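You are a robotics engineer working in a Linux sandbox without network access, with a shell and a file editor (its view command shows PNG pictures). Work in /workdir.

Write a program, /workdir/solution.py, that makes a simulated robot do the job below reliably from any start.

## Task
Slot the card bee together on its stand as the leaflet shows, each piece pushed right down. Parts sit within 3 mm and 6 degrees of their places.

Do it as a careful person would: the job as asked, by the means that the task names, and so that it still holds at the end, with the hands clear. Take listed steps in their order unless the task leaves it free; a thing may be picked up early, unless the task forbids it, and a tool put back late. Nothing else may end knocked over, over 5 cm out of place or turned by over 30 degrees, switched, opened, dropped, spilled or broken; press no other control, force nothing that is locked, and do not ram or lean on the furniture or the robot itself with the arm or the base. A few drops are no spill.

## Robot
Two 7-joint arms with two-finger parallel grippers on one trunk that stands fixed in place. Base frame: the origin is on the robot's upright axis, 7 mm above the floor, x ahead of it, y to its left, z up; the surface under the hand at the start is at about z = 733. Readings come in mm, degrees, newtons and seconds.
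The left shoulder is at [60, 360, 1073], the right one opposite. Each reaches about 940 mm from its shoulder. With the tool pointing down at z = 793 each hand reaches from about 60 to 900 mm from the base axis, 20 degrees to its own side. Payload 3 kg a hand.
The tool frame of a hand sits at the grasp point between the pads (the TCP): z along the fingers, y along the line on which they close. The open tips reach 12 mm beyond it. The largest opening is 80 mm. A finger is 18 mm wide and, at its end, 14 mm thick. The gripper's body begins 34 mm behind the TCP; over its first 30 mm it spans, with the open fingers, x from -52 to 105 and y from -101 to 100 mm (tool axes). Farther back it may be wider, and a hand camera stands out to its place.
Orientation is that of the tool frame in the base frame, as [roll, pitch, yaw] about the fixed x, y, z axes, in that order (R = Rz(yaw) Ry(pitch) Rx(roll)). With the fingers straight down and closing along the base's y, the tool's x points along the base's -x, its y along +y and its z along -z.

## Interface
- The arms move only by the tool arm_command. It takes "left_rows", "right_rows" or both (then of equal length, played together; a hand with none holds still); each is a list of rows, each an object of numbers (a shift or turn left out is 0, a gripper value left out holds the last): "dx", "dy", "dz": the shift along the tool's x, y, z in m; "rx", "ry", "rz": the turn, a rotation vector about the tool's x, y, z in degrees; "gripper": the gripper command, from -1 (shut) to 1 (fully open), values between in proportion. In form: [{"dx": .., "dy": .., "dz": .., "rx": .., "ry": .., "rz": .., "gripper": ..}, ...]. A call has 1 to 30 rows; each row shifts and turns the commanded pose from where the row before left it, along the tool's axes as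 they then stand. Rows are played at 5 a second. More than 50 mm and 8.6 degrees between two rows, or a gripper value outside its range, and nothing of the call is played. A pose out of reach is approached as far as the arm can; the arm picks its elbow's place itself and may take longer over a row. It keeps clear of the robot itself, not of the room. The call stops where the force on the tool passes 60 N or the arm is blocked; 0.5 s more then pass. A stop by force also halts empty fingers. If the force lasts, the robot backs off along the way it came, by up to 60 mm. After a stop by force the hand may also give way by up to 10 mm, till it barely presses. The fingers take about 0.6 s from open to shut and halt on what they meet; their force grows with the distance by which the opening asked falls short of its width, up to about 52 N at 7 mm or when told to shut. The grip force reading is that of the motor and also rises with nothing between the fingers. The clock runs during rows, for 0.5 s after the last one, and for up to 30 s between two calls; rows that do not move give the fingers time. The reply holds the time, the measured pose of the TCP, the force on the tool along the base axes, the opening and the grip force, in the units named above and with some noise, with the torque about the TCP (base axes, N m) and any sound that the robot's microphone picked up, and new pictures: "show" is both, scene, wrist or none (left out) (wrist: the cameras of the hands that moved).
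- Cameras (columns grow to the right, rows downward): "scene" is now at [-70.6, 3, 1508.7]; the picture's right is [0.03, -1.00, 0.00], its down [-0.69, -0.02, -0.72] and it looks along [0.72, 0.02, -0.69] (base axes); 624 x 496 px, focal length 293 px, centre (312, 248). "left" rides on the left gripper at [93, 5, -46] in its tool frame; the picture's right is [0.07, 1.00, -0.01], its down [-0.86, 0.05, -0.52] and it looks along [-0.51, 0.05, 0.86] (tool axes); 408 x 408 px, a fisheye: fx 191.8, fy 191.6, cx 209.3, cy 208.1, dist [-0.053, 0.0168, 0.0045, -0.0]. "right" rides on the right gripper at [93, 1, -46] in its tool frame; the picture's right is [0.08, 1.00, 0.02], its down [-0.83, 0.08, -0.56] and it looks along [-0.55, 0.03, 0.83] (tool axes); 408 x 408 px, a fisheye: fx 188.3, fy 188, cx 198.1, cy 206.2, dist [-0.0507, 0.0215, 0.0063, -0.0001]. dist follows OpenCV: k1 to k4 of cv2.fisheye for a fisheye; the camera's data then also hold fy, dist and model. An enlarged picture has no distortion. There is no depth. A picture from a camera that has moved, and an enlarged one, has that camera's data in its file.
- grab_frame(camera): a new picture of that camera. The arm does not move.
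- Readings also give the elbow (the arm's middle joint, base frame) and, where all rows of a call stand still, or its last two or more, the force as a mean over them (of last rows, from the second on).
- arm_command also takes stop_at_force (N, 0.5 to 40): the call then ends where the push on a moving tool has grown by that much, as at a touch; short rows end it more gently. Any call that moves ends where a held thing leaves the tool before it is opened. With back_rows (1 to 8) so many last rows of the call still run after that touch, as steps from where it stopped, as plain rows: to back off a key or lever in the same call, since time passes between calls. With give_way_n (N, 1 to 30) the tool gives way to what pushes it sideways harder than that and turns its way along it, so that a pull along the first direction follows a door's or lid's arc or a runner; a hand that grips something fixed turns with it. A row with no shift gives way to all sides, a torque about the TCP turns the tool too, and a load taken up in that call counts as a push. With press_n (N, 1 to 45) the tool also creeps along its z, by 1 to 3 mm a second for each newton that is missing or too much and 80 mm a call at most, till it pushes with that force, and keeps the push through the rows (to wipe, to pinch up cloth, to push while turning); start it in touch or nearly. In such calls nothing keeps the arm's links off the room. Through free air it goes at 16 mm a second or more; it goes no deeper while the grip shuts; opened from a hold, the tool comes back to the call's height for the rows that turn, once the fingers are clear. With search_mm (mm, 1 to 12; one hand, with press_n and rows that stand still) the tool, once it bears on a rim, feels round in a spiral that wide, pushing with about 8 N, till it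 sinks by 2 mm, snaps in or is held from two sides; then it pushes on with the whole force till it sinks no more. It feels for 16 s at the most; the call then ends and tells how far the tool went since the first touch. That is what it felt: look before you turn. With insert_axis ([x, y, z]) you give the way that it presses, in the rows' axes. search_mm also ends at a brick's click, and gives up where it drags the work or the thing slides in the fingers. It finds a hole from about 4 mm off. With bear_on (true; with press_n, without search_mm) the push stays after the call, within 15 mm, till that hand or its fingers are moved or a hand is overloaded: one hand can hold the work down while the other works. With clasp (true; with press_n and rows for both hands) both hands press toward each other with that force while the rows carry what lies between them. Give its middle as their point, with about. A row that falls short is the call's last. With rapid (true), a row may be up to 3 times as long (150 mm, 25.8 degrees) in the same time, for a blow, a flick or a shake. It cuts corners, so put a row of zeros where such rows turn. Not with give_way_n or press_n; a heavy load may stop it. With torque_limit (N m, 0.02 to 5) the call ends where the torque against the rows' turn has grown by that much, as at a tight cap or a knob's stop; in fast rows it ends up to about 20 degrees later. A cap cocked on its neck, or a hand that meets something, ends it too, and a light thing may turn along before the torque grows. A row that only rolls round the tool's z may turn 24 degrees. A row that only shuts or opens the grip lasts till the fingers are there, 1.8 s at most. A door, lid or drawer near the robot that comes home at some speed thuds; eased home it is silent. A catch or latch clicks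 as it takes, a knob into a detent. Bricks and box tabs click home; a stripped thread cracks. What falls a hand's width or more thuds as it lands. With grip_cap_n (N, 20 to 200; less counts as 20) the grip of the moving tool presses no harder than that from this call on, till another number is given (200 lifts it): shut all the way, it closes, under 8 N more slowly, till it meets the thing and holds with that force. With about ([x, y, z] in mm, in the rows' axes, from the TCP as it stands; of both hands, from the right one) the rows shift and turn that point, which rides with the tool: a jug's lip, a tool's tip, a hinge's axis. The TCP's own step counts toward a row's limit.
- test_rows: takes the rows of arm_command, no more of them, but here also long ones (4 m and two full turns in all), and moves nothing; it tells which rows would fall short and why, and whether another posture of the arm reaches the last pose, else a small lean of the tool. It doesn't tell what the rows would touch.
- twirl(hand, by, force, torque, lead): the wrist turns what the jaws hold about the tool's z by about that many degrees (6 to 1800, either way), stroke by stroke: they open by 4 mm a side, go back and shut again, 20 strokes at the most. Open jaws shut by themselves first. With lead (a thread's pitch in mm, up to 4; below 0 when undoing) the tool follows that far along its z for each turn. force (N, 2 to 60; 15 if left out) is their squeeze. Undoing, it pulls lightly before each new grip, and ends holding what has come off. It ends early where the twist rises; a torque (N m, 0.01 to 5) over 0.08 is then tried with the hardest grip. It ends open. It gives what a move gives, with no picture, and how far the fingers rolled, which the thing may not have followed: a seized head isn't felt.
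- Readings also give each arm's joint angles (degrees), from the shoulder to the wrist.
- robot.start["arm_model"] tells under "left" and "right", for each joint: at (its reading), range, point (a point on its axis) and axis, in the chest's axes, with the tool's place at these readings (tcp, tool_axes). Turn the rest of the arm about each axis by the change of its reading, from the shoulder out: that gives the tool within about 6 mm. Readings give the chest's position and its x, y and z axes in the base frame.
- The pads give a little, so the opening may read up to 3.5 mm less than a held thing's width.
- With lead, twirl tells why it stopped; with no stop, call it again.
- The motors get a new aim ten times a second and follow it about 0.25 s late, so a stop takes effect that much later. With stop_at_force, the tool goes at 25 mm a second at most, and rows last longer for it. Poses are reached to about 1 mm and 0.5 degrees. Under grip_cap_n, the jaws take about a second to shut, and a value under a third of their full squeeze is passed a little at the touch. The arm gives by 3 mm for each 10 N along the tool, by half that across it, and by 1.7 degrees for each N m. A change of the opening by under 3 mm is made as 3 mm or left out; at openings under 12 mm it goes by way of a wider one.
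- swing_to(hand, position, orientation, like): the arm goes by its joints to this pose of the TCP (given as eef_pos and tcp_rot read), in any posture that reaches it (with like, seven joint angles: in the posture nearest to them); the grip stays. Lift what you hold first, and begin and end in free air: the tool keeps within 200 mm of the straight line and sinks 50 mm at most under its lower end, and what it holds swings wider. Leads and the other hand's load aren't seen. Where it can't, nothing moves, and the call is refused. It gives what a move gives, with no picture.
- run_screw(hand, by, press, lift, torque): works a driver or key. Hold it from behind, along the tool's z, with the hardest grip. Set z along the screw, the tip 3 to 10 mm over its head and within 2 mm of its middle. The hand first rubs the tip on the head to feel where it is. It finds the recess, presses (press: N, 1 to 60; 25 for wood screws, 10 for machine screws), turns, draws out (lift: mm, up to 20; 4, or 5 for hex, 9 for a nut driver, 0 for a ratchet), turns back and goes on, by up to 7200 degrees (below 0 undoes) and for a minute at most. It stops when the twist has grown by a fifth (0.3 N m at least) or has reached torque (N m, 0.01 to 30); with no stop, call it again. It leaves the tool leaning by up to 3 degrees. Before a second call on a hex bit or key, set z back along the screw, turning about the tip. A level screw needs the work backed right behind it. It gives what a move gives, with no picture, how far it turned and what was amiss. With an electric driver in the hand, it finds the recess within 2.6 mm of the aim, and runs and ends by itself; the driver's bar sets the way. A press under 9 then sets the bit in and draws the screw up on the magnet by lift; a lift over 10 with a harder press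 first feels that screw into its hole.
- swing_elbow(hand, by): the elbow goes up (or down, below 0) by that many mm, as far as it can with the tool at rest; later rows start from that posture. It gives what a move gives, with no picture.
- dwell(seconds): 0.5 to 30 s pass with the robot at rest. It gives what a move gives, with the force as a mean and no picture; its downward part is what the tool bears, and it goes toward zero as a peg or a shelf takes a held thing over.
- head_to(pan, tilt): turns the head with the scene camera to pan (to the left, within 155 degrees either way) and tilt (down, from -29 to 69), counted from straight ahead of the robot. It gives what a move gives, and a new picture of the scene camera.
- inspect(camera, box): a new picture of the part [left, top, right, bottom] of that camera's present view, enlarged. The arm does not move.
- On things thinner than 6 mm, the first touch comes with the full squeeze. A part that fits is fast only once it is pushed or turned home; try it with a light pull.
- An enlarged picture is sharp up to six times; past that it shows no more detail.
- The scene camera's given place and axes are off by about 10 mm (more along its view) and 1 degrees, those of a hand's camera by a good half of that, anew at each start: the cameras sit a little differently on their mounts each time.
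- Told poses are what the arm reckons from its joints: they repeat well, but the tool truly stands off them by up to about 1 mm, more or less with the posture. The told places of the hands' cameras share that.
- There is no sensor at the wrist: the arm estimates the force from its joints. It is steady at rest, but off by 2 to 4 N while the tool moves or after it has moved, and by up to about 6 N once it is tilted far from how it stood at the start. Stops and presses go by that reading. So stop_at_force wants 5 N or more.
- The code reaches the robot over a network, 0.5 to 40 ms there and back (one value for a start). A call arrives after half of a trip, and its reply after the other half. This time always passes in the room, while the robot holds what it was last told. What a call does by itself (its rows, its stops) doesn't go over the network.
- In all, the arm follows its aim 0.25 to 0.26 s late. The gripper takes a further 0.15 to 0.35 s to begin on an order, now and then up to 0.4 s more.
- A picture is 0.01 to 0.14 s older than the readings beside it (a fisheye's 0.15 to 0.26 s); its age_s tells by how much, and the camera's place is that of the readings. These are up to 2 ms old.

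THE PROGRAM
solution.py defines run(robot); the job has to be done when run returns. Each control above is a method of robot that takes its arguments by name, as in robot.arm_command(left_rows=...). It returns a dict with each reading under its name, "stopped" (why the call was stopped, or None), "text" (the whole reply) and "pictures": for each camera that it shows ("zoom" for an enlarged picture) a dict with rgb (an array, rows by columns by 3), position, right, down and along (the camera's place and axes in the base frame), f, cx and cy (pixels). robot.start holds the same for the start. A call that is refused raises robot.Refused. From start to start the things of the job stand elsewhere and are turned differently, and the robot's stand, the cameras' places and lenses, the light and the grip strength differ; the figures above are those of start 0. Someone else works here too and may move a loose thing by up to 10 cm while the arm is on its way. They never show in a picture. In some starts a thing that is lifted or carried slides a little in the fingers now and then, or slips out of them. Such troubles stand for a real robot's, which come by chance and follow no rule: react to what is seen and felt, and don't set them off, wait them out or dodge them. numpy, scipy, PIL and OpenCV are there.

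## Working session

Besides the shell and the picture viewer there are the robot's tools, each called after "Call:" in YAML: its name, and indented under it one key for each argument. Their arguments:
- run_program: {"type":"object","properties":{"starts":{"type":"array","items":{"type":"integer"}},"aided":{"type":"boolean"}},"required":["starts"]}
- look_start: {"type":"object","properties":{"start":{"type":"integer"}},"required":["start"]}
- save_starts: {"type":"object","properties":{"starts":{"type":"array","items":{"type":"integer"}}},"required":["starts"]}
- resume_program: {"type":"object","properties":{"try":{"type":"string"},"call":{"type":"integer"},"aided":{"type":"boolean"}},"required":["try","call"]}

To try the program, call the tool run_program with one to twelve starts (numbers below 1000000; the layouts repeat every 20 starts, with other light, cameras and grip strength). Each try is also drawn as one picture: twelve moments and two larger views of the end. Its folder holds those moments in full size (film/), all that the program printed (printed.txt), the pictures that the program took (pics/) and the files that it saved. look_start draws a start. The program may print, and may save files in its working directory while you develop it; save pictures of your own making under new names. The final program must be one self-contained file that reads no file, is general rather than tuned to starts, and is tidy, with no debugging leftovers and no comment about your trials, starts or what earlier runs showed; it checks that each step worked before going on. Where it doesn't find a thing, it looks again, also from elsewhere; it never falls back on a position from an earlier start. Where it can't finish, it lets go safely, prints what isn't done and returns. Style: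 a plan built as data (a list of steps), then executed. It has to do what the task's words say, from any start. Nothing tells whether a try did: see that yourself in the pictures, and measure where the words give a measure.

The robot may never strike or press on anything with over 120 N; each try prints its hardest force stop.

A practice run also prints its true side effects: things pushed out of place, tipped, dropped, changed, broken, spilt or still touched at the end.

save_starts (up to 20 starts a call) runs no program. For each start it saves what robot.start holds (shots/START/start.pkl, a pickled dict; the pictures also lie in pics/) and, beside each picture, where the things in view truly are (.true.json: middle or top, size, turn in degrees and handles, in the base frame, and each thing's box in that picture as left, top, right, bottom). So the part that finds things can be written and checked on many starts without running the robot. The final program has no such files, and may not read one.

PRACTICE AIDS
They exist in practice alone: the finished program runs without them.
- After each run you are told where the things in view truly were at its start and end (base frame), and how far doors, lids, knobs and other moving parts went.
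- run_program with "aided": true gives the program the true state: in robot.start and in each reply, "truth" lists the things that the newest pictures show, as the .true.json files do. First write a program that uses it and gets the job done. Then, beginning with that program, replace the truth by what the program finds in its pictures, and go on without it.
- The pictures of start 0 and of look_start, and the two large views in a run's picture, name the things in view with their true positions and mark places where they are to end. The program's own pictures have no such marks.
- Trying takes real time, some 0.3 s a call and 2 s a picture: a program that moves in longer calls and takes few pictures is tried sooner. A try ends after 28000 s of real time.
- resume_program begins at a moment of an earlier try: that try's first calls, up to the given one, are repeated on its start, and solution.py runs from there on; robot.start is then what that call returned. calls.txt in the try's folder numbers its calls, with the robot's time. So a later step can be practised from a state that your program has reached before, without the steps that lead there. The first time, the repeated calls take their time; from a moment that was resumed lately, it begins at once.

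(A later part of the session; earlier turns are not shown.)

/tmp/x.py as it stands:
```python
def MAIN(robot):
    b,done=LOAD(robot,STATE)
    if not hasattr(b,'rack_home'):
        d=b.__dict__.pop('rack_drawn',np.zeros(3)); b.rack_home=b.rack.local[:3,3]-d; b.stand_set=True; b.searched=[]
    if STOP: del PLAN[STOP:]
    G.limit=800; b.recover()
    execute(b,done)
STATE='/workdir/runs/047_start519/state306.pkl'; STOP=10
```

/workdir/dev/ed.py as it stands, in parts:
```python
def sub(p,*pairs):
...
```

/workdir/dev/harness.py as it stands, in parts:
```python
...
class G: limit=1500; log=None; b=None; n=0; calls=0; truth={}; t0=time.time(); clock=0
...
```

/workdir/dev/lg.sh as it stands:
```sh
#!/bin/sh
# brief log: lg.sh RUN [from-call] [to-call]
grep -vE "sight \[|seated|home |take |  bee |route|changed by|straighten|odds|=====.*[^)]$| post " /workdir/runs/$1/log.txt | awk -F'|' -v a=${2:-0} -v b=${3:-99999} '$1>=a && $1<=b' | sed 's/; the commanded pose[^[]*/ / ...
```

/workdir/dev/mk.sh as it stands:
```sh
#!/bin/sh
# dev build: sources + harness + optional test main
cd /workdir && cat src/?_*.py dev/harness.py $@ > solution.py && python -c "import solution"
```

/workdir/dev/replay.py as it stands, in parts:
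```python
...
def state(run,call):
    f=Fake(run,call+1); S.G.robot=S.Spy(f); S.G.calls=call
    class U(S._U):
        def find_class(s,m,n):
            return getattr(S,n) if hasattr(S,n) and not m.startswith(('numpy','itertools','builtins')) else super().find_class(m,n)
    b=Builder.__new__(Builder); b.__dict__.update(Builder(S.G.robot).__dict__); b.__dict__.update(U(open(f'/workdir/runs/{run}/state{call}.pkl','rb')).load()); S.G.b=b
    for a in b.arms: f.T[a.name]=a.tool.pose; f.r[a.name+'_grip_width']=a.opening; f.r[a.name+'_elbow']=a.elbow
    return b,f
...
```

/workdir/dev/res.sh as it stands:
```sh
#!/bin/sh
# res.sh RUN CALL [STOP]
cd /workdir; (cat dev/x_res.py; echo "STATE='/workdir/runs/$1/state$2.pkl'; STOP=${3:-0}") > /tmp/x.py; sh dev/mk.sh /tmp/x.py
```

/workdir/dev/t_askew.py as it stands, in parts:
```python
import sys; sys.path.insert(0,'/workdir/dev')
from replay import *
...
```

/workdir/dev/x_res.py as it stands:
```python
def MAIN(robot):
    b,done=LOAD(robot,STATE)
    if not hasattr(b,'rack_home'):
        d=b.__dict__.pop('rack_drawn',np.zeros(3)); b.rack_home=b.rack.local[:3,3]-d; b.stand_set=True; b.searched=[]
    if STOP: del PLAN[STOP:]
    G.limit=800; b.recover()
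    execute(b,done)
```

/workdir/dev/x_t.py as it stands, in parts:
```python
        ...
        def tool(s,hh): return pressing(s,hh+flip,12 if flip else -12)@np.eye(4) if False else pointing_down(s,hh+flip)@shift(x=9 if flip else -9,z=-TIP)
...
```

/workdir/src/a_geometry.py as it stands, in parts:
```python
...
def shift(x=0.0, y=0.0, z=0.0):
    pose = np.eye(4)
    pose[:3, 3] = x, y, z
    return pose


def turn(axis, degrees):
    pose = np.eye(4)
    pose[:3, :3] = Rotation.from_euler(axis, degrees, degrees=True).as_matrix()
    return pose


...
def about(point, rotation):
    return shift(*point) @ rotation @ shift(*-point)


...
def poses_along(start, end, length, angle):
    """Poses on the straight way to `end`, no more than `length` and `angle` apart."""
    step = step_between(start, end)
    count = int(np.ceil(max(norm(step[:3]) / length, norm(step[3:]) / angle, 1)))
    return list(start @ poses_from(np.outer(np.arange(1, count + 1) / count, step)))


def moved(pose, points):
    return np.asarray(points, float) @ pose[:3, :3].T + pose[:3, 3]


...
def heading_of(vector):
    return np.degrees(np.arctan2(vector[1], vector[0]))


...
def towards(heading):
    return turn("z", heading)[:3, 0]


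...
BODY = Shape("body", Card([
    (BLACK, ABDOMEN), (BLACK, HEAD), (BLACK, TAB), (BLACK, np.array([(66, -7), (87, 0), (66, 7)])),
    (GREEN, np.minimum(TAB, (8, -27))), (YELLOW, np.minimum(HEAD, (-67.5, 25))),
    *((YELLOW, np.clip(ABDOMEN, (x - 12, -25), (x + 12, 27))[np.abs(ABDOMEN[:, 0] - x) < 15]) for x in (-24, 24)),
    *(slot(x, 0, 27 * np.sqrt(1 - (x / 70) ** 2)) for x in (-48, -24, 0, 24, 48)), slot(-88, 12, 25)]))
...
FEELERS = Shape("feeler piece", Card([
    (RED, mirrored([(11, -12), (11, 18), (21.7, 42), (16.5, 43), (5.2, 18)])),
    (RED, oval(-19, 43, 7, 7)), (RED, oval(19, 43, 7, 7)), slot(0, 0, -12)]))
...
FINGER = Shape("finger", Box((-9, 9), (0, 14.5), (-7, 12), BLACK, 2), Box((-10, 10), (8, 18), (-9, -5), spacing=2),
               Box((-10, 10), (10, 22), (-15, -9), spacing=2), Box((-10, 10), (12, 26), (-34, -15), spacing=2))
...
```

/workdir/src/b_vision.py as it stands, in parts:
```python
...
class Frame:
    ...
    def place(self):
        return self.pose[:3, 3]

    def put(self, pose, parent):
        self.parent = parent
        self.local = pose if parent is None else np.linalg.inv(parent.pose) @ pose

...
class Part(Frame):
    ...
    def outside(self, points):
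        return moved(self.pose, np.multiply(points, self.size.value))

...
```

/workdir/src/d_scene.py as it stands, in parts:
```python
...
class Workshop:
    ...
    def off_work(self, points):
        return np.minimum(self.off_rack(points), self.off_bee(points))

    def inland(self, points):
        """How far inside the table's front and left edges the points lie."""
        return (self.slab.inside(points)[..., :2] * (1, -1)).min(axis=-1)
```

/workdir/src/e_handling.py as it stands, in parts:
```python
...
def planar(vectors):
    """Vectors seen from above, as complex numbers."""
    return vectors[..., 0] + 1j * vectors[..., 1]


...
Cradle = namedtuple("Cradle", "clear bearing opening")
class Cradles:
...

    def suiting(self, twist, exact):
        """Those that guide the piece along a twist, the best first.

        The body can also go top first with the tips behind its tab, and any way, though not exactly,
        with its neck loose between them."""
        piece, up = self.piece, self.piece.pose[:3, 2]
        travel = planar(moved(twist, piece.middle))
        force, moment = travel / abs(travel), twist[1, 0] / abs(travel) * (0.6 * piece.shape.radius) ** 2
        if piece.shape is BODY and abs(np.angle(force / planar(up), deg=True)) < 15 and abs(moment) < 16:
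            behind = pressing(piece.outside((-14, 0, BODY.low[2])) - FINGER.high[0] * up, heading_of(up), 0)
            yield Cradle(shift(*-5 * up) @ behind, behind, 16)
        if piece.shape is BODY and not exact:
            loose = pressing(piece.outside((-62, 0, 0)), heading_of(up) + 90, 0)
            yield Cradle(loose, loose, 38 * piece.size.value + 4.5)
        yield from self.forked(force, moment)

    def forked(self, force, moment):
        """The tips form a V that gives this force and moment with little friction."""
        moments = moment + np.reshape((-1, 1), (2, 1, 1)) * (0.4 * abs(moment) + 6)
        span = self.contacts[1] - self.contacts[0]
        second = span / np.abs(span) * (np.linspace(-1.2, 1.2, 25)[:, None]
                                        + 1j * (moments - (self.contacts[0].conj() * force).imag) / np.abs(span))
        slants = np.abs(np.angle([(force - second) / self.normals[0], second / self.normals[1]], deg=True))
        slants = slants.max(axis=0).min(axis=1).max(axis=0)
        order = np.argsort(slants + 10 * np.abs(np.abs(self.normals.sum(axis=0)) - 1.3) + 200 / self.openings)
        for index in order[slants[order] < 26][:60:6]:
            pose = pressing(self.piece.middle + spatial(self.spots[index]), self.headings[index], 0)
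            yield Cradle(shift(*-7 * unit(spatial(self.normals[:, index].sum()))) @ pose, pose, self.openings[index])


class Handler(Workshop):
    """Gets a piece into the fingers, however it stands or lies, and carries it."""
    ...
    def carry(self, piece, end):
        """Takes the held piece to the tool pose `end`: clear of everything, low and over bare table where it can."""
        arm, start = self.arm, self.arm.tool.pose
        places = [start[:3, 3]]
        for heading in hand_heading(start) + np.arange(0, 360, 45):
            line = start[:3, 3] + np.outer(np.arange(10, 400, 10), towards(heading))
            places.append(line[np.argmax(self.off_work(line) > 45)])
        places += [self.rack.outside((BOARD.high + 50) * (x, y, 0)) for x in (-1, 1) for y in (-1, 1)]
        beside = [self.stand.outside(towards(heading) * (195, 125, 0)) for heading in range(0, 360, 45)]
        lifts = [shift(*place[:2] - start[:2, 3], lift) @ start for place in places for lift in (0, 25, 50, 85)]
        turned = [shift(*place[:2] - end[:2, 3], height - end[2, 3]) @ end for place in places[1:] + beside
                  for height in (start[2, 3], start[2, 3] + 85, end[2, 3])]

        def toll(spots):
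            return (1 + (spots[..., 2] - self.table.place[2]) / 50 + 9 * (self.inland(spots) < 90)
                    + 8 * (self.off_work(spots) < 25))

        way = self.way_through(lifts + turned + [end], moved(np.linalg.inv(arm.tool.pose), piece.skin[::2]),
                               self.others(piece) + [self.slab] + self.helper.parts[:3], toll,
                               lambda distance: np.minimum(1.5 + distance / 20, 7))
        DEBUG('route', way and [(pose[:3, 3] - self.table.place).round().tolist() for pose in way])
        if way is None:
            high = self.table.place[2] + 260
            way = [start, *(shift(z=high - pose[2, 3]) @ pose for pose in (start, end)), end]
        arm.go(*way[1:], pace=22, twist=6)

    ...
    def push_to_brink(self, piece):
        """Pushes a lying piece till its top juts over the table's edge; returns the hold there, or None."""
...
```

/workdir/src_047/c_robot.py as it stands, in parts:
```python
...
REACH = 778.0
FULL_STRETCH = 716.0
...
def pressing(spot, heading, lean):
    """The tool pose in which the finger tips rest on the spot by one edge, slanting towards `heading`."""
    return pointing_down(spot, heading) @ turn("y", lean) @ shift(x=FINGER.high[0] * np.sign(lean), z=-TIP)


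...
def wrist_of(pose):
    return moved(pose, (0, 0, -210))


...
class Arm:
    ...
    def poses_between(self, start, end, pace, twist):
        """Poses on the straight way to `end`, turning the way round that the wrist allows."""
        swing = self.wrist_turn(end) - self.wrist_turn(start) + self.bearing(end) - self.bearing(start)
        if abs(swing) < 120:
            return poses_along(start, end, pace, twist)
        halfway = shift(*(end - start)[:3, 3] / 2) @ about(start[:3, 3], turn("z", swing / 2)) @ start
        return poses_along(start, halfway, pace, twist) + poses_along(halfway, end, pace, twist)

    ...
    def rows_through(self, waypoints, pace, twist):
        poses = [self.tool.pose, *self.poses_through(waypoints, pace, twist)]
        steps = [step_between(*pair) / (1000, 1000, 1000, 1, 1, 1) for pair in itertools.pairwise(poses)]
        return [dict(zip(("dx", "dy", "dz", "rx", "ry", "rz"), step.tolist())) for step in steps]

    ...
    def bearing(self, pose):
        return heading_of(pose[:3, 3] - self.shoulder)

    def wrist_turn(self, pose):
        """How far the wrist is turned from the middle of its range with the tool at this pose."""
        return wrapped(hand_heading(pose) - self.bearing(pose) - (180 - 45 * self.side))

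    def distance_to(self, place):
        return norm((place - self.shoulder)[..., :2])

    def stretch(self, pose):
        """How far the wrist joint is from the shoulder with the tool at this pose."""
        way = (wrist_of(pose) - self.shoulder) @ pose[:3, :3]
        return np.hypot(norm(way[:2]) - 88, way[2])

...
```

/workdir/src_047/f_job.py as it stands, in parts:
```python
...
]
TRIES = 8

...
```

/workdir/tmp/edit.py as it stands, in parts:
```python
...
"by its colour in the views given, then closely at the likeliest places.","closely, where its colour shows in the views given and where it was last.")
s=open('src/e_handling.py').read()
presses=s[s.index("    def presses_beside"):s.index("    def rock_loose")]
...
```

```bash
cd /workdir && cat src/c_robot.py; grep -n "def touch_down" -A14 src/d_scene.py
```

```text
# ---------------------------------------------------------------------------- the arms

REACH = 778.0
FULL_STRETCH = 716.0


def pointing_down(place, heading):
    """The tool pose with the fingers straight down and the hand's camera towards `heading`."""
    return shift(*place) @ turn("z", heading) @ turn("x", 180)


def pressing(spot, heading, lean):
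    """The tool pose in which the finger tips rest on the spot by one edge, slanting towards `heading`."""
    return pointing_down(spot, heading) @ turn("y", lean) @ shift(x=FINGER.high[0] * np.sign(lean), z=-TIP)


def hand_heading(pose):
    return heading_of(pose[:3, 0] + np.cross(UP, pose[:3, 1]))


def hand_tilt(pose):
    return angle_between(pose[:3, 2], -UP)


def wrist_of(pose):
    return moved(pose, (0, 0, -210))


def hand_parts(pose, opening):
    fingers = [Part(FINGER, local=pose @ turn("z", side) @ shift(y=opening / 2)) for side in (0, 180)]
    return fingers + [Part(PALM, local=pose)]


class Arm:
    """One arm. Every move starts from the measured pose, so errors do not add up."""

    def __init__(self, robot, name):
        self.robot, self.name = robot, name
        self.side = 1 if name == "left" else -1
        self.shoulder = np.array([60.0, 360.0 * self.side, 1073.0])
        self.tool, self.swaying = Frame(), False
        self.read(robot.start)
        self.lens = robot.start["pictures"][name]
        self.camera_in_tool = np.linalg.inv(self.tool.pose) @ camera_pose(self.lens)

    def read(self, reply):
        self.tool.local = shift(*reply[self.name + "_eef_pos"]) @ turn("xyz", reply[self.name + "_tcp_rot"])
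        self.opening = reply[self.name + "_grip_width"]
        self.force = np.array(reply[self.name + "_ft_force"])
        self.elbow = np.array(reply[self.name + "_elbow"])
        self.joints = reply[self.name + "_joint angles"]

    @property
    def parts(self):
        """The two fingers, the palm and the links, as they stand now."""
        ends = self.shoulder, wrist_of(self.tool.pose)
        return hand_parts(self.tool.pose, self.opening) + [
            Part(LINK, local=shift(*self.elbow) @ turn_onto(UP, end - self.elbow)) for end in ends]

    def play(self, rows, **options):
        """Plays the rows; False if they were stopped."""
        for first in range(0, len(rows), 30):
            reply = self.robot.arm_command(**{self.name + "_rows": rows[first:first + 30]}, **options)
            self.read(reply)
            self.swaying = any(abs(rows[-1].get(axis, 0)) > 0.002 for axis in ("dx", "dy", "dz"))
            if reply["stopped"]:
                return False
        return True

    def poses_between(self, start, end, pace, twist):
        """Poses on the straight way to `end`, turning the way round that the wrist allows."""
        swing = self.wrist_turn(end) - self.wrist_turn(start) + self.bearing(end) - self.bearing(start)
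        if abs(swing) < 120:
            return poses_along(start, end, pace, twist)
        halfway = shift(*(end - start)[:3, 3] / 2) @ about(start[:3, 3], turn("z", swing / 2)) @ start
        return poses_along(start, halfway, pace, twist) + poses_along(halfway, end, pace, twist)

    def poses_through(self, waypoints, pace, twist):
        poses = [self.tool.pose]
        for waypoint in waypoints:
            poses += self.poses_between(poses[-1], waypoint, pace, twist)
        return poses[1:]

    def rows_through(self, waypoints, pace, twist):
        poses = [self.tool.pose, *self.poses_through(waypoints, pace, twist)]
        steps = [step_between(*pair) / (1000, 1000, 1000, 1, 1, 1) for pair in itertools.pairwise(poses)]
        return [dict(zip(("dx", "dy", "dz", "rx", "ry", "rz"), step.tolist())) for step in steps]

    def move(self, *waypoints, pace=40.0, twist=8.0, **options):
        """Moves through the poses by `pace` mm and `twist` degrees a row; False if it was stopped."""
        way = map(self.within_reach, self.poses_through(waypoints, pace, twist))
        return self.play(self.rows_through(way, 1.2 * pace, 1.05 * twist), **options)

    def go(self, *waypoints, **options):
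        """Moves where nothing should stop the arm."""
        if not self.move(*waypoints, **options):
            raise Trouble(f"the {self.name} arm was stopped on its way")
        if norm(self.tool.place - waypoints[-1][:3, 3]) > 12:
            raise Trouble(f"the {self.name} arm fell short of its aim")

    def rise(self, height, pace):
        self.go(shift(z=height) @ self.tool.pose, pace=pace)

    def settle(self, pose, within=(0.35, 0.35, 0.8)):
        """Corrects what is left of a move."""
        for _ in range(4):
            miss = np.abs(step_between(self.tool.pose, pose))
            if (miss[:3] < within).all() and miss[3:].max() < 0.6:
                return
            self.go(pose, pace=5)

    def grip(self, opening, **options):
        if not opening or abs(opening - self.opening) > 1:
            self.play([{"gripper": opening / 40 - 1}], **options)

    def straighten(self, pose):
        """Swings the arm back to its plain posture, with the elbow on top, if the upper arm has twisted."""
        if abs(self.joints[2]) > 45:
            before = self.joints  # DEBUG
            plain = [-self.side * self.bearing(pose), 0, 0, 135, 0, 50, self.side * self.wrist_turn(pose) - 45]
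            with contextlib.suppress(self.robot.Refused):
                self.read(self.robot.swing_to(
                    hand=self.name, position=pose[:3, 3].tolist(), like=np.array(plain).tolist(),
                    orientation=Rotation.from_matrix(pose[:3, :3]).as_euler("xyz", degrees=True).tolist()))
            DEBUG('straighten', self.name, before, self.joints)

    def raise_elbow(self):
        with contextlib.suppress(self.robot.Refused):
            self.read(self.robot.swing_elbow(hand=self.name, by=200))

    def bearing(self, pose):
        return heading_of(pose[:3, 3] - self.shoulder)

    def wrist_turn(self, pose):
        """How far the wrist is turned from the middle of its range with the tool at this pose."""
        return wrapped(hand_heading(pose) - self.bearing(pose) - (180 - 45 * self.side))

    def distance_to(self, place):
        return norm((place - self.shoulder)[..., :2])

    def stretch(self, pose):
        """How far the wrist joint is from the shoulder with the tool at this pose."""
        way = (wrist_of(pose) - self.shoulder) @ pose[:3, :3]
        return np.hypot(norm(way[:2]) - 88, way[2])

    def within_reach(self, pose):
        """The pose, drawn towards the shoulder if the arm is too short for it."""
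        return shift(*min(0, FULL_STRETCH - self.stretch(pose)) * towards(self.bearing(pose))) @ pose

    def reaches(self, pose):
        return (self.stretch(pose) < FULL_STRETCH - 6 and self.distance_to(wrist_of(pose)) > 305
                and abs(self.wrist_turn(pose)) < 150)

    def could_follow(self, waypoints):
        rows = self.rows_through(waypoints, 2000, 90)
        return "short" not in self.robot.test_rows(**{self.name + "_rows": rows})["text"]
109:    def touch_down(self, arm, pose):
110-        """Lowers the finger tips gently through a pose; returns how far above it they met something, or None."""
111-        arm.go(pose @ shift(z=-30), shift(z=10) @ pose, pace=15)
112-        untouched = arm.move(shift(z=-9) @ pose, pace=1.2, stop_at_force=6)
113-        return None if untouched else arm.tool.place[2] - pose[2, 3]
114-
115-    def lookout(self, arm, target, heading, distance, slope=1.4, lean=0):
116-        """The tool pose from which the hand's camera looks down on the target from `heading`."""
117-        eye = target + distance * unit(towards(heading) + slope * UP)
118-        return pointing_down(eye, heading) @ turn("y", lean) @ shift(*-arm.camera_in_tool[:3, 3])
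119-
120-    def look_from(self, arm, target, heading, distance, radius):
121-        self.travel(arm, self.lookout(arm, target, heading, distance))
122-        return self.look(arm, target, radius)
123-
```

```bash
cd /workdir && awk -F'|' '$1>=645 && $1<=705' runs/049_start618/log.txt | sed 's/(1 is at[^)]*)//; s/left joints allow a turn about the tool.s z of//' | cut -c1-420; awk -F'|' '$1==170' runs/049_start618/log.txt | cut -c1-500;  awk -F'|' '$1==593' runs/049_start608/log.txt | cut -c1-500; sed -n 1,108p src/d_scene.py
```

```text
652|1051s post [1.3 0.1 0.5] 0.80435556 [d056]
652|1052s route [[269.0, 684.0, 86.0], [266.0, 675.0, 86.0], [363.0, -94.0, 86.0], [388.0, -233.0, 171.0], [514.0, -241.0, 182.0]]
653|1059s   ! arm_command {} left hand out of reach, approached as far as the arm can: row 19 (row 19: joint 4 at its end ; short by 8.0 mm and 0.0 degrees) : [160.0, -160.0] [295.0, 448.8, 827.7] [-0.3, -0.5, 0.0] 2.3 [180.0, -0.5, -154.1] [100.6, 62.4, -86.4, 173.8, 90.0, 62.6, -46.4]
654|1060s   ! arm_command {} left hand out of reach, approached as far as the arm can: row 1 (row 1: joint 4 at its end ; short by 11.0 mm and 0.0 degrees) : [160.0, -160.0] [298.5, 439.3, 826.6] [-0.3, 0.3, -0.2] 2.3 [180.0, -0.5, -154.1] [102.9, 65.3, -85.3, 173.8, 91.4, 65.3, -44.2]
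654|1060s TROUBLE the left arm fell short of its aim
654|1060s ===== rear small disc (recover)
656|1062s   ! arm_command {} left hand out of reach, approached as far as the arm can: row 2 (row 2: joint 4 at its end ; short by 5.0 mm and 0.0 degrees) : [160.0, -160.0] [299.7, 440.0, 833.6] [0.2, 0.7, 0.0] 2.3 [179.7, -0.9, -154.6] [103.6, 68.2, -86.8, 173.7, 89.8, 68.4, -43.9]
659|1066s   ! arm_command {} left hand out of reach, approached as far as the arm can: row 1 (row 1: joint 4 at its end ; short by 24.0 mm and 0.0 degrees) : [160.0, -160.0] [301.5, 441.0, 845.1] [0.9, -0.4, -1.1] 2.3 [-179.8, -1.0, -154.5] [104.5, 80.8, -87.0, 173.8, 91.4, 81.4, -43.5]
659|1066s REFUSED swing_to it found no way there; nothing moved
660|1066s straighten left [104.5, 80.8, -87.0, 173.8, 91.4, 81.4, -43.5] [104.5, 80.8, -87.0, 173.8, 91.4, 81.4, -43.5]
660|1066s TROUBLE the left arm did not get to its aim
660|1066s ===== rear small disc (recover)
663|1072s REFUSED swing_to it found no way there; nothing moved
664|1072s straighten left [65.5, 53.8, -111.7, 151.5, 54.3, 67.9, -85.9] [65.5, 53.8, -111.7, 151.5, 54.3, 67.9, -85.9]
675|1093s refind stand [ 501.  -180.4  740.6] [0.88, 0.89, 0.95, 0.92, 0.96, 0.92] [d057]
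675|1093s ===== rear small disc 
678|1099s post [1.3 0.6 0. ] 0.8165134 [d058]
678|1099s route [[329.0, 633.0, 234.0], [388.0, 306.0, 182.0], [363.0, -94.0, 182.0], [388.0, -233.0, 182.0], [514.0, -241.0, 182.0]]
683|1114s sight [-0.4  0.7  0.3  0.   0.   0.2] [ 0.8  0.   0.9  0.1 -0.   0.3] [ 0.1 -0.3  0.2  0.1  0.3  0.1] [ 0.2 -0.3  0.7] [0.88, 0.91, 0.93, 0.84] [d059]
688|1120s sight [ 0.  -0.3  0.2  0.   0.  -0.2] [-0.6  0.1 -0.5  0.1 -0.6 -0.1] [ 0.  -0.1  0.1  0.   0.1  0.3] [-0.8 -0.1  0.6] [0.86, 0.9, 0.9, 0.86] [d060]
694|1130s sink [ 0.7 -0.2  1.9 -0.4 -0.3 -0.2]
698|1134s home True [ 0.2 -0.1 -1.  -0.2  0.1 -0.2] [0.7 0.5 1. ] 2.3
704|1140s seated [ 0.   0.1 -0.1 -0.3  0.6 -0.1] False [0.84, 0.83, 0.91, 0.94, 0.93, 0.91, 0.93] [d061]
704|1140s ===== feelers onto the head 
170|443s   ! arm_command {} left hand out of reach, approached as far as the arm can: row 9 (row 9: the arm would meet the robot's body; short by 29.0 mm and 1.0 degrees) left joints allow a turn about the tool's z of: [130.0, 0.0] [241.7, 499.8, 974.9] [1.5, -0.4, 0.4] 63.7 [-179.8, 0.0, 96.0] [17.1, -96.0, -59.8, 173.7, -60.5, 99.4, -72.4]
593|1430s   ! arm_command {} right hand out of reach, approached as far as the arm can: row 4 (row 4: joint 6, 7 at its end (1 is at the shoulder); short by 26.0 mm and 1.0 degrees) right joints allow a turn about the tool's z of: [330.0, -20.0] [462.4, -97.6, 889.3] [-0.5, 0.8, 0.2] 5.0 [-179.9, -41.5, 44.7] [-24.1, 22.3, 54.4, 160.0, 5.4, -32.9, -208.5]
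593|1430s TROUBLE the right arm fell short of its aim
593|1430s ===== body into the stand (recover)


# ---------------------------------------------------------------------------- keeping track of the work

ON_TABLE = np.array([1, 1, 0, 0, 0, 0.5])
IN_PLANE = np.array([1, 0, 1, 0, 1.5, 0])
ANYHOW = np.array([1, 1, 1, 2.5, 2.5, 2.5])
PLAY = np.array([0.4, 0.4, 0.4, 1.0, 1.0, 2.0])
ARM_ERROR = np.array([0.7, 0.7, 0.7, 0, 0, 0])
MOUNT_ERROR = np.array([4, 4, 6, 0.4, 0.4, 0.4])
SEEN, SURE = 0.5, 0.7
PAD_GIVE = 0.9


def table_poses(xs, ys, headings):
    x, y, heading = np.array(list(itertools.product(xs, ys, headings)), float).T
    return poses_from(np.c_[x, y, np.zeros((len(x), 3)), heading])


def scatter(pose, ranges, count):
    """Poses spread evenly round a pose, by up to so much along and about its axes."""
    return pose @ poses_from(np.random.default_rng(1).uniform(-1, 1, (count, 6)) * ranges)


def fares(spots, toll):
    """The cost of going straight from each spot to each other one; `toll` prices each mm by its place."""
    return 20 + norm(spots[:, None] - spots) * toll(np.linspace(spots[:, None], spots[None], 16)).mean(axis=0)


class Workshop:
    """The robot's cameras and its picture of where everything is."""

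    def __init__(self, robot):
        self.robot = robot
        self.arm, self.helper = self.arms = Arm(robot, "left"), Arm(robot, "right")
        self.cameras = {owner: Camera() for owner in (*self.arms, None)}
        self.scene_lens = robot.start["pictures"]["scene"]
        self.size = Size()
        self.table = Frame(local=shift(z=738))
        self.slab = Part(SLAB, parent=self.table)
        self.rack, self.stand = (Part(shape, self.size, self.table) for shape in (RACK, STAND))
        self.pieces = [Part(shape, self.size, self.rack) for shape, *_ in STOCK]
        self.things, self.searched = [], []
        self.rack_home = None
        self.swerves = itertools.cycle((0, 25, -25, 12, -12))
        self.variety = np.random.default_rng(0)

    def with_things(self, parts):
        return self.things + [part for part in parts if part not in self.things]

    def others(self, part):
        return [thing for thing in self.things if not thing.rides_on(part)]

    def riders(self, part):
        return [thing for thing in self.things if thing.rides_on(part)]

    @property
    def held(self):
        return next((piece for piece in self.pieces if piece.parent is self.arm.tool), None)

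    @property
    def bay(self):
        """The working arm's free place on the table: the left corner, or for the right arm the middle."""
        along = -150 if self.arm.side > 0 else self.slab.inside((400, 100, 0))[1]
        return self.slab.outside((140 if self.arm.side > 0 else 90, along, 0))

    # -- looking

    def look(self, arm, target, radius):
        """An enlarged picture of what lies within `radius` of the target; without an arm, from the head."""
        if arm and arm.swaying:
            arm.play([{}])
        lens = arm.lens if arm else self.scene_lens
        pose = (arm.tool.pose @ arm.camera_in_tool if arm else camera_pose(lens)) @ self.cameras[arm].mount.local
        local = moved(np.linalg.inv(pose), target)
        extent = np.array(lens["rgb"].shape[1::-1])
        half = extent * np.clip(lens["f"] * np.arctan(radius / norm(local)) / extent[1], 1 / 12, 0.3)
        centre = np.clip(pixels_of(lens, local), half, extent - half)
        box = np.rint(np.r_[centre - half, centre + half]).astype(int).tolist()
        picture = self.robot.inspect(camera=arm.name if arm else "scene", box=box)["pictures"]["zoom"]
        hands = [part for one in self.arms for part in one.parts if one is not arm or part.shape is FINGER]
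        return View(picture, self.cameras[arm], hands, self.things, self.table_spots())

    def table_spots(self):
        spots = (self.table.pose @ table_poses(range(250, 850, 10), range(-600, 800, 10), [0]))[:, :3, 3]
        return spots[self.inland(spots) > 10]

    def travel(self, arm, pose):
        """Takes a hand to a pose, over the top of everything."""
        height = max(self.table.place[2] + 235, min(arm.tool.place[2], pose[2, 3]))
        up, over = (shift(z=max(0, height - end[2, 3])) @ end for end in (arm.tool.pose, pose))
        if arm.move(up, over):
            arm.straighten(over)
        if norm(arm.tool.place - over[:3, 3]) > 25:
            raise Trouble(f"the {arm.name} arm did not get to its aim")
        arm.go(over, pose)

    def park(self, arm):
        """Takes a hand out of the way; one that may hold something stays over the table."""
        laden = arm is self.arm and arm.opening < 60
        pose = pointing_down(self.bay + 235 * UP if laden else (500, 620 * arm.side, 1000), 180)
        if np.abs(step_between(arm.tool.pose, pose)).max() > 10:
            self.travel(arm, pose)

    def park_both(self):
        self.park(self.helper)
        self.park(self.arm)
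```

```bash
cd /workdir && export OMP_NUM_THREADS=1 && cp -r src src_049 && cat > tmp/e1.py <<'EOF'
import sys; sys.path.insert(0,'dev')
from ed import sub
sub('c_robot.py', '''        poses = [self.tool.pose]
        for waypoint in waypoints:
            poses += self.poses_between(poses[-1], waypoint, pace, twist)
        return poses[1:]
''', '''        """Poses through the waypoints; where the straight way passes too near the shoulder, they go round it."""
        poses = [self.tool.pose]
        for waypoint in waypoints:
            least = min(NEAREST, self.distance_to(poses[-1][:3, 3]), self.distance_to(waypoint[:3, 3]))
            for pose in self.poses_between(poses[-1], waypoint, pace, twist):
                poses.append(self.outwards(pose, max(0, least - self.distance_to(pose[:3, 3]))))
        return poses[1:]
''', '''    def within_reach(self, pose):
        """The pose, drawn towards the shoulder if the arm is too short for it."""
        return shift(*min(0, FULL_STRETCH - self.stretch(pose)) * towards(self.bearing(pose))) @ pose
''', '''    def outwards(self, pose, distance):
        return shift(*distance * towards(self.bearing(pose))) @ pose

    def within_reach(self, pose):
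        """The pose, drawn towards the shoulder if the arm is too short for it."""
        return self.outwards(pose, min(0, FULL_STRETCH - self.stretch(pose)))
''', 'REACH = 778.0\n', 'NEAREST, REACH = 305.0, 778.0\n', 'wrist_of(pose)) > 305', 'wrist_of(pose)) > NEAREST')
sub('d_scene.py', 'pace=1.2, stop_at_force=6', 'pace=0.8, stop_at_force=6')
sub('f_job.py', 'TRIES = 8', 'TRIES = 12')
sub('e_handling.py', ('    def suiting(self, twist, exact):', '    def forked(self, force, moment):'), '''    def suiting(self, twist, exact):
        """Those that guide the piece along a twist, the best first."""
        piece = self.piece
        travel = planar(moved(twist, piece.middle))
        force, moment = travel / abs(travel), twist[1, 0] / abs(travel) * (0.6 * piece.shape.radius) ** 2
        slant = abs(np.angle(force / planar(piece.pose[:3, 2]), deg=True))
        if piece.shape is FEELERS:
            return self.for_feelers(slant)
        if piece.shape is BODY:
            return itertools.chain(self.for_body(slant, moment, exact), self.forked(force, moment))
        return self.forked(force, moment)

    def tips_at(self, x, z, swing=0):
        return pressing(self.piece.outside((x, 0, z)), heading_of(self.piece.pose[:, 2]) + swing, 0)

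    def for_feelers(self, slant):
        """Their rim is too fine for a V: the tips go astride the foot, or together between the stalks."""
        if slant < 75:
            yield Cradle(self.tips_at(0, 6), self.tips_at(0, 14), 22 * self.piece.size.value + 4.5)
        if slant > 135:
            yield Cradle(self.tips_at(0, 53, 90), self.tips_at(0, 44, 90), 6)

    def for_body(self, slant, moment, exact):
        """It goes top first with the tips behind its tab, and any way, though not exactly, by its neck."""
        if slant < 15 and abs(moment) < 16:
            behind = BODY.low[2] - FINGER.high[0] / self.piece.size.value
            yield Cradle(self.tips_at(-14, behind - 5), self.tips_at(-14, behind), 16)
        if not exact:
            yield Cradle(self.tips_at(-62, 0, 90), self.tips_at(-62, 0, 90), 38 * self.piece.size.value + 4.5)

''', '''                    + 8 * (self.off_work(spots) < 25))''', '''                    + 8 * (self.off_work(spots) < 25) + 9 * (arm.distance_to(spots) < NEAREST))''',
'''        places = [start[:3, 3]]
''', '''        places = [start[:3, 3], arm.shoulder + (NEAREST + 60, 0, 0)]
''')
EOF
cat dev/ed.py; python tmp/e1.py && grep -n "def forked" -B3 src/e_handling.py; cat dev/replay.py; grep -n "def way_through" -A28 src/d_scene.py; ls dev
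```

```text
def sub(p,*pairs):
    p='/workdir/src/'+p if '/' not in p else p
    s=open(p).read()
    for a,b in zip(pairs[::2],pairs[1::2]):
        if isinstance(a,tuple):
            i=s.index(a[0]); j=s.index(a[1],i) if a[1] else len(s); s=s[:i]+b+s[j:]
        else:
            assert a in s,(p,a)
            s=s.replace(a,b)
    open(p,'w').write(s)
76-        if not exact:
77-            yield Cradle(self.tips_at(-62, 0, 90), self.tips_at(-62, 0, 90), 38 * self.piece.size.value + 4.5)
78-
79:    def forked(self, force, moment):
"""offline: kinematic fake robot that hands out a run's zoom pictures in order"""
import sys, glob, json, pickle, os
sys.path.insert(0,'/workdir')
import solution as S
from solution import *
class Fake:
    class Refused(Exception): pass
    def __init__(s, run, first=0, arms=None):
        n=int(run.split('start')[1].split('_')[0]); s.dir=f'/workdir/runs/{run}/pics'
        f=f'/workdir/shots/{n}/start.pkl'
        s.start=pickle.load(open(f if os.path.exists(f) else f'/workdir/runs/{run}/start.pkl','rb'))
        s.r={k:v for k,v in s.start.items() if k!='pictures'}
        s.T={h:shift(*s.r[h+'_eef_pos'])@turn('xyz',s.r[h+'_tcp_rot']) for h in ('left','right')}
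        s.seek(first)
    def seek(s,first):
        n=sum('inspect' in l for l in open(s.dir+'/../calls.txt').readlines()[:max(first-1,0)])
        s.files=sorted(glob.glob(s.dir+'/*_zoom.png'),key=lambda f:int(os.path.basename(f).split('_')[0]))[n:]
    def pic(s,f):
        d=json.load(open(f[:-3]+'json')); d['rgb']=cv2.imread(f)[...,::-1].copy(); return d
    def reply(s,**k):
        for h,T in s.T.items():
            s.r[h+'_eef_pos']=T[:3,3].tolist(); s.r[h+'_tcp_rot']=Rotation.from_matrix(T[:3,:3]).as_euler('xyz',degrees=True).tolist()
        return dict(s.r,stopped=None,text='',**k)
    def arm_command(s,**k):
        for h in s.T:
            for r in k.get(h+'_rows',[]):
                s.T[h]=s.T[h]@poses_from([r.get(a,0)*m for a,m in zip(('dx','dy','dz','rx','ry','rz'),(1000,1000,1000,1,1,1))])
                if 'gripper' in r: s.r[h+'_grip_width']=max(2.5,(r['gripper']+1)*40)
        return s.reply()
    def test_rows(s,**k): return s.reply()
    def head_to(s,**k): return s.reply(pictures={'scene':s.pic(sorted(glob.glob(s.dir+'/*_scene.png'))[1])})
    def inspect(s,**k): return s.reply(pictures={'zoom':s.pic(s.files.pop(0))})
def state(run,call):
    f=Fake(run,call+1); S.G.robot=S.Spy(f); S.G.calls=call
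    class U(S._U):
        def find_class(s,m,n):
            return getattr(S,n) if hasattr(S,n) and not m.startswith(('numpy','itertools','builtins')) else super().find_class(m,n)
    b=Builder.__new__(Builder); b.__dict__.update(Builder(S.G.robot).__dict__); b.__dict__.update(U(open(f'/workdir/runs/{run}/state{call}.pkl','rb')).load()); S.G.b=b
    for a in b.arms: f.T[a.name]=a.tool.pose; f.r[a.name+'_grip_width']=a.opening; f.r[a.name+'_elbow']=a.elbow
    return b,f
os.makedirs('/workdir/tmp',exist_ok=True); os.chdir('/workdir/tmp'); S.G.log=sys.stdout
461:    def way_through(self, stops, load, things, toll, room):
462-        """The cheapest clear way from the first tool pose to the last by way of some others, or None.
463-
464-        `load` holds points that go with the tool, `toll` prices the places that they pass, and
465-        `room` tells for each distance from the start how far they have to keep from the things."""
466-        stops = [stops[0], *filter(self.arm.reaches, stops[1:-1]), stops[-1]]
467-
468-        def is_clear(poses):
469-            poses = np.array([self.arm.within_reach(pose) for pose in poses])
470-            return self.is_clear(poses, load, things, room(norm((poses - stops[0])[:, :3, 3])))
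471-
472-        turns = np.array([self.arm.wrist_turn(pose) for pose in stops])
473-        costs = fares(swept(stops, load).mean(axis=1), toll) + np.abs(turns[:, None] - turns) / 4
474-        costs[:, ~is_clear(stops)] = 0
475-        passed = set()
476-        for _ in range(120):
477-            before = dijkstra(costs, indices=0, return_predecessors=True)[1]
478-            way = [len(stops) - 1]
479-            while way[0] > 0:
480-                way.insert(0, before[way[0]])
481-            if way[0] < 0:
482-                return None
483-            for first, last in itertools.pairwise(way):
484-                if (first, last) in passed or is_clear(self.arm.poses_between(stops[first], stops[last], 7, 4)).all():
485-                    passed.add((first, last))
486-                else:
487-                    costs[first, last] = 0
488-                    break
489-            else:
aided1.py
base.py
bench_make.py
col_adapt.py
col_fit.py
col_make.py
col_plot.py
ed.py
harness.py
ld.py
lg.sh
mk.sh
mont.py
r2.py
rect.py
refine.py
replay.py
res.sh
sizes.py
src_013
src_020
sv.py
t_518.py
t_askew.py
t_cards.py
t_col.py
t_edge.py
t_lay.py
t_lying.py
t_mem.py
t_pad.py
t_pal.py
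top.py
truths.py
x_drag.py
x_inject.py
x_res.py
x_t.py
```

```bash
cd /workdir && export OMP_NUM_THREADS=1 && cat > tmp/e2.py <<'EOF'
import sys; sys.path.insert(0,'dev')
from ed import sub
sub('c_robot.py', ('    def poses_between(', '    def rows_through('), '''    def poses_between(self, start, end, pace, twist):
        """Poses on the way to `end`: straight, but round the shoulder, and turning as the wrist allows."""
        swing = self.wrist_turn(end) - self.wrist_turn(start) + self.bearing(end) - self.bearing(start)
        halfway = shift(*(end - start)[:3, 3] / 2) @ about(start[:3, 3], turn("z", swing / 2)) @ start
        legs = itertools.pairwise([start, end] if abs(swing) < 120 else [start, halfway, end])
        least = min(NEAREST, self.distance_to(start[:3, 3]), self.distance_to(end[:3, 3]))
        return [self.outwards(pose, max(0, least - self.distance_to(pose[:3, 3])))
                for leg in legs for pose in poses_along(*leg, pace, twist)]

    def poses_through(self, waypoints, pace, twist):
        poses = [self.tool.pose]
        for waypoint in waypoints:
            poses += self.poses_between(poses[-1], waypoint, pace, twist)
        return poses[1:]

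''')
sub('e_handling.py', ' + 9 * (arm.distance_to(spots) < NEAREST))', ')', ', arm.shoulder + (NEAREST + 60, 0, 0)]', ']')
EOF
python tmp/e2.py && sh dev/mk.sh && cat > dev/t_push.py <<'EOF'
"""offline: how many ideal pushes bring a lying piece to the brink"""
import sys; sys.path.insert(0,'/workdir/dev')
from replay import *
import io
run,call,name,n=sys.argv[1],int(sys.argv[2]),sys.argv[3],int(sys.argv[4])
rng=np.random.default_rng(0)
for t in range(n):
    b,f=state(run,call); S.G.log=io.StringIO(); S.G.limit=1e9
    p=[p for p in b.pieces if p.shape is getattr(S,name)][0]
    if p not in b.things: b.things.append(p)
    while True:
        at=np.array([rng.uniform(330,650),rng.uniform(-150,450),b.table.place[2]+1.5])
        pose=shift(*at)@turn('z',rng.uniform(0,360))@turn('x',90)@shift(*-p.shape.middle); p.put(pose,b.table)
        if b.off_work(p.skin).min()>10 and b.inland(at)>45: break
    def sl(piece):
        piece.put(about(piece.middle,turn('z',rng.normal(0,5)))@piece.pose,b.table); return 1
    b.sight_lying=sl; b.sight_edge=lambda *a:0; b.stroke=lambda *a,**k:0; b.fit=lambda *a:0
    t0=time.time(); h=b.push_to_brink(p)
    print(at[:2].round(),h is not None,S.G.log.getvalue().count('push'),round(time.time()-t0))
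    if h is None: print(S.G.log.getvalue()[-600:])
EOF
python dev/t_push.py 049_start609 311 FEELERS 14
```

```text
[524. 288.] True 7 0
[453. 448.] True 4 0
[373. 283.] True 5 0
[438.  85.] True 6 1
[ 610. -115.] True 8 1
[394. 415.] True 4 0
[528. 447.] True 4 0
[558. 409.] True 5 0
[644. 424.] True 4 0
[404. 331.] True 5 0
[ 560. -140.] True 6 1
[468. 430.] True 3 0
[402. -75.] False 2 9
312|6s miss [633.2 425.3 139.7] -156.6
312|9s push feeler piece [401.7 -75.4 750.3] [357.7 -66.  750.3] 35
312|9s miss [645.3 363.2 103.4] -103.1
312|13s push feeler piece [357.7 -66.  750.3] [321.3 -92.5 750.3] 52
312|13s miss [702.7 325.   54.5] -58.6

[462. 341.] True 7 0
```

```bash
cd /workdir && export OMP_NUM_THREADS=1 && sh dev/res.sh 049_start609 311 10 && cat dev/x_inject.py
```

```text
HAZARD=1/110
def MAIN(robot):
    rnd=np.random.default_rng(int(abs(sum(robot.start['left_eef_pos']))*10)+SEED)
    play=Arm.play
    def faulty(s,rows,**o):
        b=G.b
        if b and s.name=='left' and b.held and 'dx' in rows[0] and getattr(b.held,'drops',0)<1:
            hit=np.flatnonzero(rnd.random(min(len(rows),27))<HAZARD*(3 if len(rows)>12 and not o else 1))
            if len(hit):
                k=hit[0]; b.held.drops=1
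                play(s,rows[:k]+[dict(rows[k],gripper=-0.7)]+rows[k+1:k+3]); play(s,[{'gripper':-1}])
                DEBUG('INJECT',b.held.shape.name,s.tool.place-b.table.place,'rack',b.off_rack(s.tool.place).round(),'bee',b.off_bee(s.tool.place).round(),s.opening)
                return False
        return play(s,rows,**o)
    Arm.play=faulty
    _run(robot)
SEED=0
```

Call:
resume_program:
  try: "049_start609"
  call: 311

```text
start 609: the program ran to its end; ended at 1155 s after 434 calls; force stops 0; side effects: none; picture: runs/050_start609/film.png
truly, at the start (base frame, mm): bee stand middle [597.0, -219.0, 763.0], turned -88.0 degrees; card bee body middle [749.0, 76.0, 798.0], turned -99.0 degrees; small black card disc middle [608.0, 200.0, 779.0], turned -101.0 degrees; yellow card disc middle [598.0, 102.0, 786.0], turned 81.0 degrees; large black card disc middle [598.0, 133.0, 789.0], turned 71.0 degrees; yellow card disc middle [585.0, 16.0, 786.0], turned 81.0 degrees; small black card disc middle [598.0, 46.0, 779.0], turned 94.0 degrees; card wing middle [702.0, 156.0, 795.0], turned -99.0 degrees; card wing middle [689.0, 74.0, 795.0], turned -99.0 degrees; card feeler piece middle [648.0, -36.0, 785.0], turned -99.0 degrees; bee parts rack middle [656.0, 79.0, 759.0], turned -99.0 degrees; bee leaflet middle [897.0, -155.0, 880.0], turned -102.0 degrees
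truly, at the end (base frame, mm): bee stand middle [441.0, -231.0, 763.0], turned -66.0 degrees; card bee body middle [441.0, -230.0, 804.0], turned -66.0 degrees; small black card disc middle [427.0, -199.0, 822.0], turned 114.0 degrees; yellow card disc middle [436.0, -221.0, 822.0], turned 114.0 degrees; large black card disc middle [446.0, -242.0, 823.0], turned 114.0 degrees; yellow card disc middle [455.0, -263.0, 822.0], turned 114.0 degrees; small black card disc middle [465.0, -284.0, 822.0], turned 114.0 degrees; card wing middle [702.0, 156.0, 795.0], turned -99.0 degrees; card wing middle [689.0, 74.0, 795.0], turned -99.0 degrees; card feeler piece middle [411.0, -163.0, 850.0], turned -67.0 degrees; bee parts rack middle [655.0, 79.0, 759.0], turned -99.0 degrees
feelers onto the head: the left arm was stopped on its way
```

```bash
cd /workdir && sh dev/lg.sh 050_start609 | grep -v "askew\|drawn\|refind\| edge \|sink" | cut -c1-130
```

```text
45|55s seek feeler piece [ 536. -128. 751.8] [ 551.8 -132.5 751.3] [-0.01, -0.01, 1.0] 0.836417555809021 [d003]
56|67s miss [630.2 598.5 176.2] -319.5
56|67s push feeler piece [ 551.8 -132.5 750.3] [414.3 -32.6 750.3] 35
67|92s stroke left [ 583.4 -145. 762.3] 68 0 6 -2.3 [-0.1 0.4 0.1] [-1.5 1.6 2. ]
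73|98s lying [ 0.9 -0.8 -1.2] 0.72 [d006]
73|98s miss [590. 416. 142.4] -162.1
73|99s push feeler piece [413.4 -32.2 750.3] [372.2 -50.5 750.3] 100
91|124s stroke left [446.6 -25. 762.3] 102 0 6 -2.5 [-0.1 0.7 0.2] [0. 0.4 1.8]
97|128s lying [ 5.9 0.5 -11.1] 0.71 [d007]
97|128s miss [644.6 347.6 53.5] -99.9
97|128s push feeler piece [369.8 -51.3 750.3] [499.8 173.8 750.3] 53
110|155s stroke left [371.7 -62.7 762.3] 101 0 26 -2.3 [ 0.5 0.4 -0.1] [-0.8 2.6 1.5]
116|159s lying [ 0.7 -7. -2. ] 0.63 [d008]
116|159s miss [411.2 376.6 2. ] -209.4
116|159s push feeler piece [506.1 170.7 750.3] [465. 189. 750.3] 0
124|169s stroke left [516.1 165.1 762.3] 152 0 26 -2.5 [-0.5 -0.1 -0.2] [-0.7 0.6 0.8]
130|173s lying [ 0.2 -7.7 0.2] 0.64 [d009]
130|174s miss [413.3 339.4 1.8] -173.8
130|174s push feeler piece [471.7 185.1 750.3] [444.5 443.7 750.3] 0
142|195s stroke left [481.8 179.5 762.3] 152 0 26 -2.5 [ 0.1 -0.3 0.3] [-0.3 1.6 0.7]
148|199s lying [ 0.2 -0.4 0.4] 0.65 [d010]
148|199s miss [192.8 203. 1.4] -121.0
148|199s push feeler piece [444.7 443.2 750.3] [413.2 673.1 750.3] 1
159|217s stroke left [454.8 437.7 762.3] 153 0 26 -2.6 [-0.5 0. -0. ] [0.2 1.7 0. ]
165|221s lying [ 2.3 -7.5 -3.9] 0.75 [d011]
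165|221s miss [-0.8 81.3 4.6] -73.0
165|221s push feeler piece [419.4 668.8 750.3] [361. 705.3 750.3] 5
174|232s stroke left [429.2 662.7 762.3] 150 0 26 -2.3 [ 0. -0.2 0.5] [0.2 2.2 1.6]
180|236s lying [-1.6 -2.6 5. ] 0.74 [d012]
180|236s miss [-3.6 16.8 -5.2] -12.6
180|236s push feeler piece [363.4 704.2 750.3] [347.9 707.6 750.3] -5
188|244s stroke left [374.1 699.9 762.3] 159 0 26 -2.4 [-0.4 0.5 -0.1] [-0.5 0.7 1.3]
194|248s lying [-0.2 -4.9 1.9] 0.75 [d013]
194|248s miss [-0.9 5.4 -1.9] -1.3
194|248s push feeler piece [352.1 705.1 750.3] [347. 706.5 750.3] -2
202|255s stroke left [362.5 700.2 762.3] 156 0 26 -2.5 [-0.3 -0.5 -0.4] [0.1 1.4 0.3]
208|259s lying [ 0.5 -0.1 1.1] 0.79 [d014]
208|259s miss [ 0.6 0.1 -1.1] 4.2
222|291s ! arm_command {} left joints allow a turn about the tool's z of: [260, -60.0] stopped in row 29 (left hand): the held thi
222|291s TROUBLE the left arm was stopped on its way
222|291s ===== feelers onto the head (recover)
266|340s seek feeler piece [392. 192. 751.8] [391.1 186.1 750.4] [-0.02, -0.01, 1.0] 0.7616010904312134 [d018]
277|349s miss [ 439.6 320.2 -130.7] -136.4
277|350s push feeler piece [391.1 186.1 750.3] [427.5 212.5 750.3] -100
296|374s stroke left [399.6 153.2 762.3] -165 0 6 -2.7 [-0.4 0.2 0.3] [-0.6 2.1 2.2]
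302|377s lying [ 5.7 0.7 -11.9] 0.87 [d021]
302|377s miss [418.8 304.7 -42.6] -139.3
302|377s push feeler piece [427.1 214.6 750.3] [463.5 241.1 750.3] -43
314|392s stroke left [394.4 205. 762.3] 107 0 6 -2.7 [ 0.1 -0.3 -0.8] [-0.5 1.4 0.2]
320|396s lying [ 1.6 0.1 -3.2] 0.89 [d022]
320|396s miss [367.5 309.4 -3.2] -160.8
320|396s push feeler piece [463.7 241.6 750.3] [436.5 500.2 750.3] -2
333|422s stroke left [474.4 237.4 762.3] 157 0 26 -2.6 [ 0.5 -1. -0.2] [-0.8 1.7 0.8]
339|426s lying [-2.4 -6.4 2.9] 0.77 [d023]
339|426s miss [145.8 177.8 1.3] -113.4
339|426s push feeler piece [441.7 496.2 750.3] [412.3 672.8 750.3] 1
349|442s stroke left [452.1 491.2 762.3] 153 0 26 -2.4 [-0.5 0.4 -0. ] [-0.8 1.9 1.2]
355|445s lying [-1. 0.4 1.7] 0.69 [d024]
355|445s miss [-0.6 73.9 2.4] -65.9
355|445s push feeler piece [411.7 672.5 750.3] [358.3 702.2 750.3] 2
364|456s stroke left [422. 667.3 762.3] 152 0 26 -2.3 [-0.2 0.4 0. ] [-0.2 1.8 1. ]
370|461s lying [-0.3 -7.2 0.1] 0.7 [d025]
370|461s miss [-2.1 18.8 -0.2] -14.4
370|461s push feeler piece [364.6 698.8 750.3] [347.7 706.9 750.3] 0
378|470s stroke left [375.1 694. 762.3] 154 0 26 -2.5 [ 0.1 -0.7 0.2] [-0.9 2.4 0.1]
384|474s lying [-0.7 -7.3 -1.1] 0.74 [d026]
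384|474s miss [-0.5 7.5 -1.1] -3.1
384|474s push feeler piece [353.8 702.9 750.3] [347. 705.5 750.3] -1
392|482s stroke left [364.3 698.2 762.3] 155 0 26 -2.4 [-0. -0.1 0.6] [0.2 1.6 1. ]
398|486s lying [ 0.5 0.1 -1.4] 0.76 [d027]
398|486s miss [ 0.3 0.1 -1.4] 4.1
434|571s END k 0.969 z 748.8 slab [341.6 753.5 748.8] -6.0 cpu 55
```

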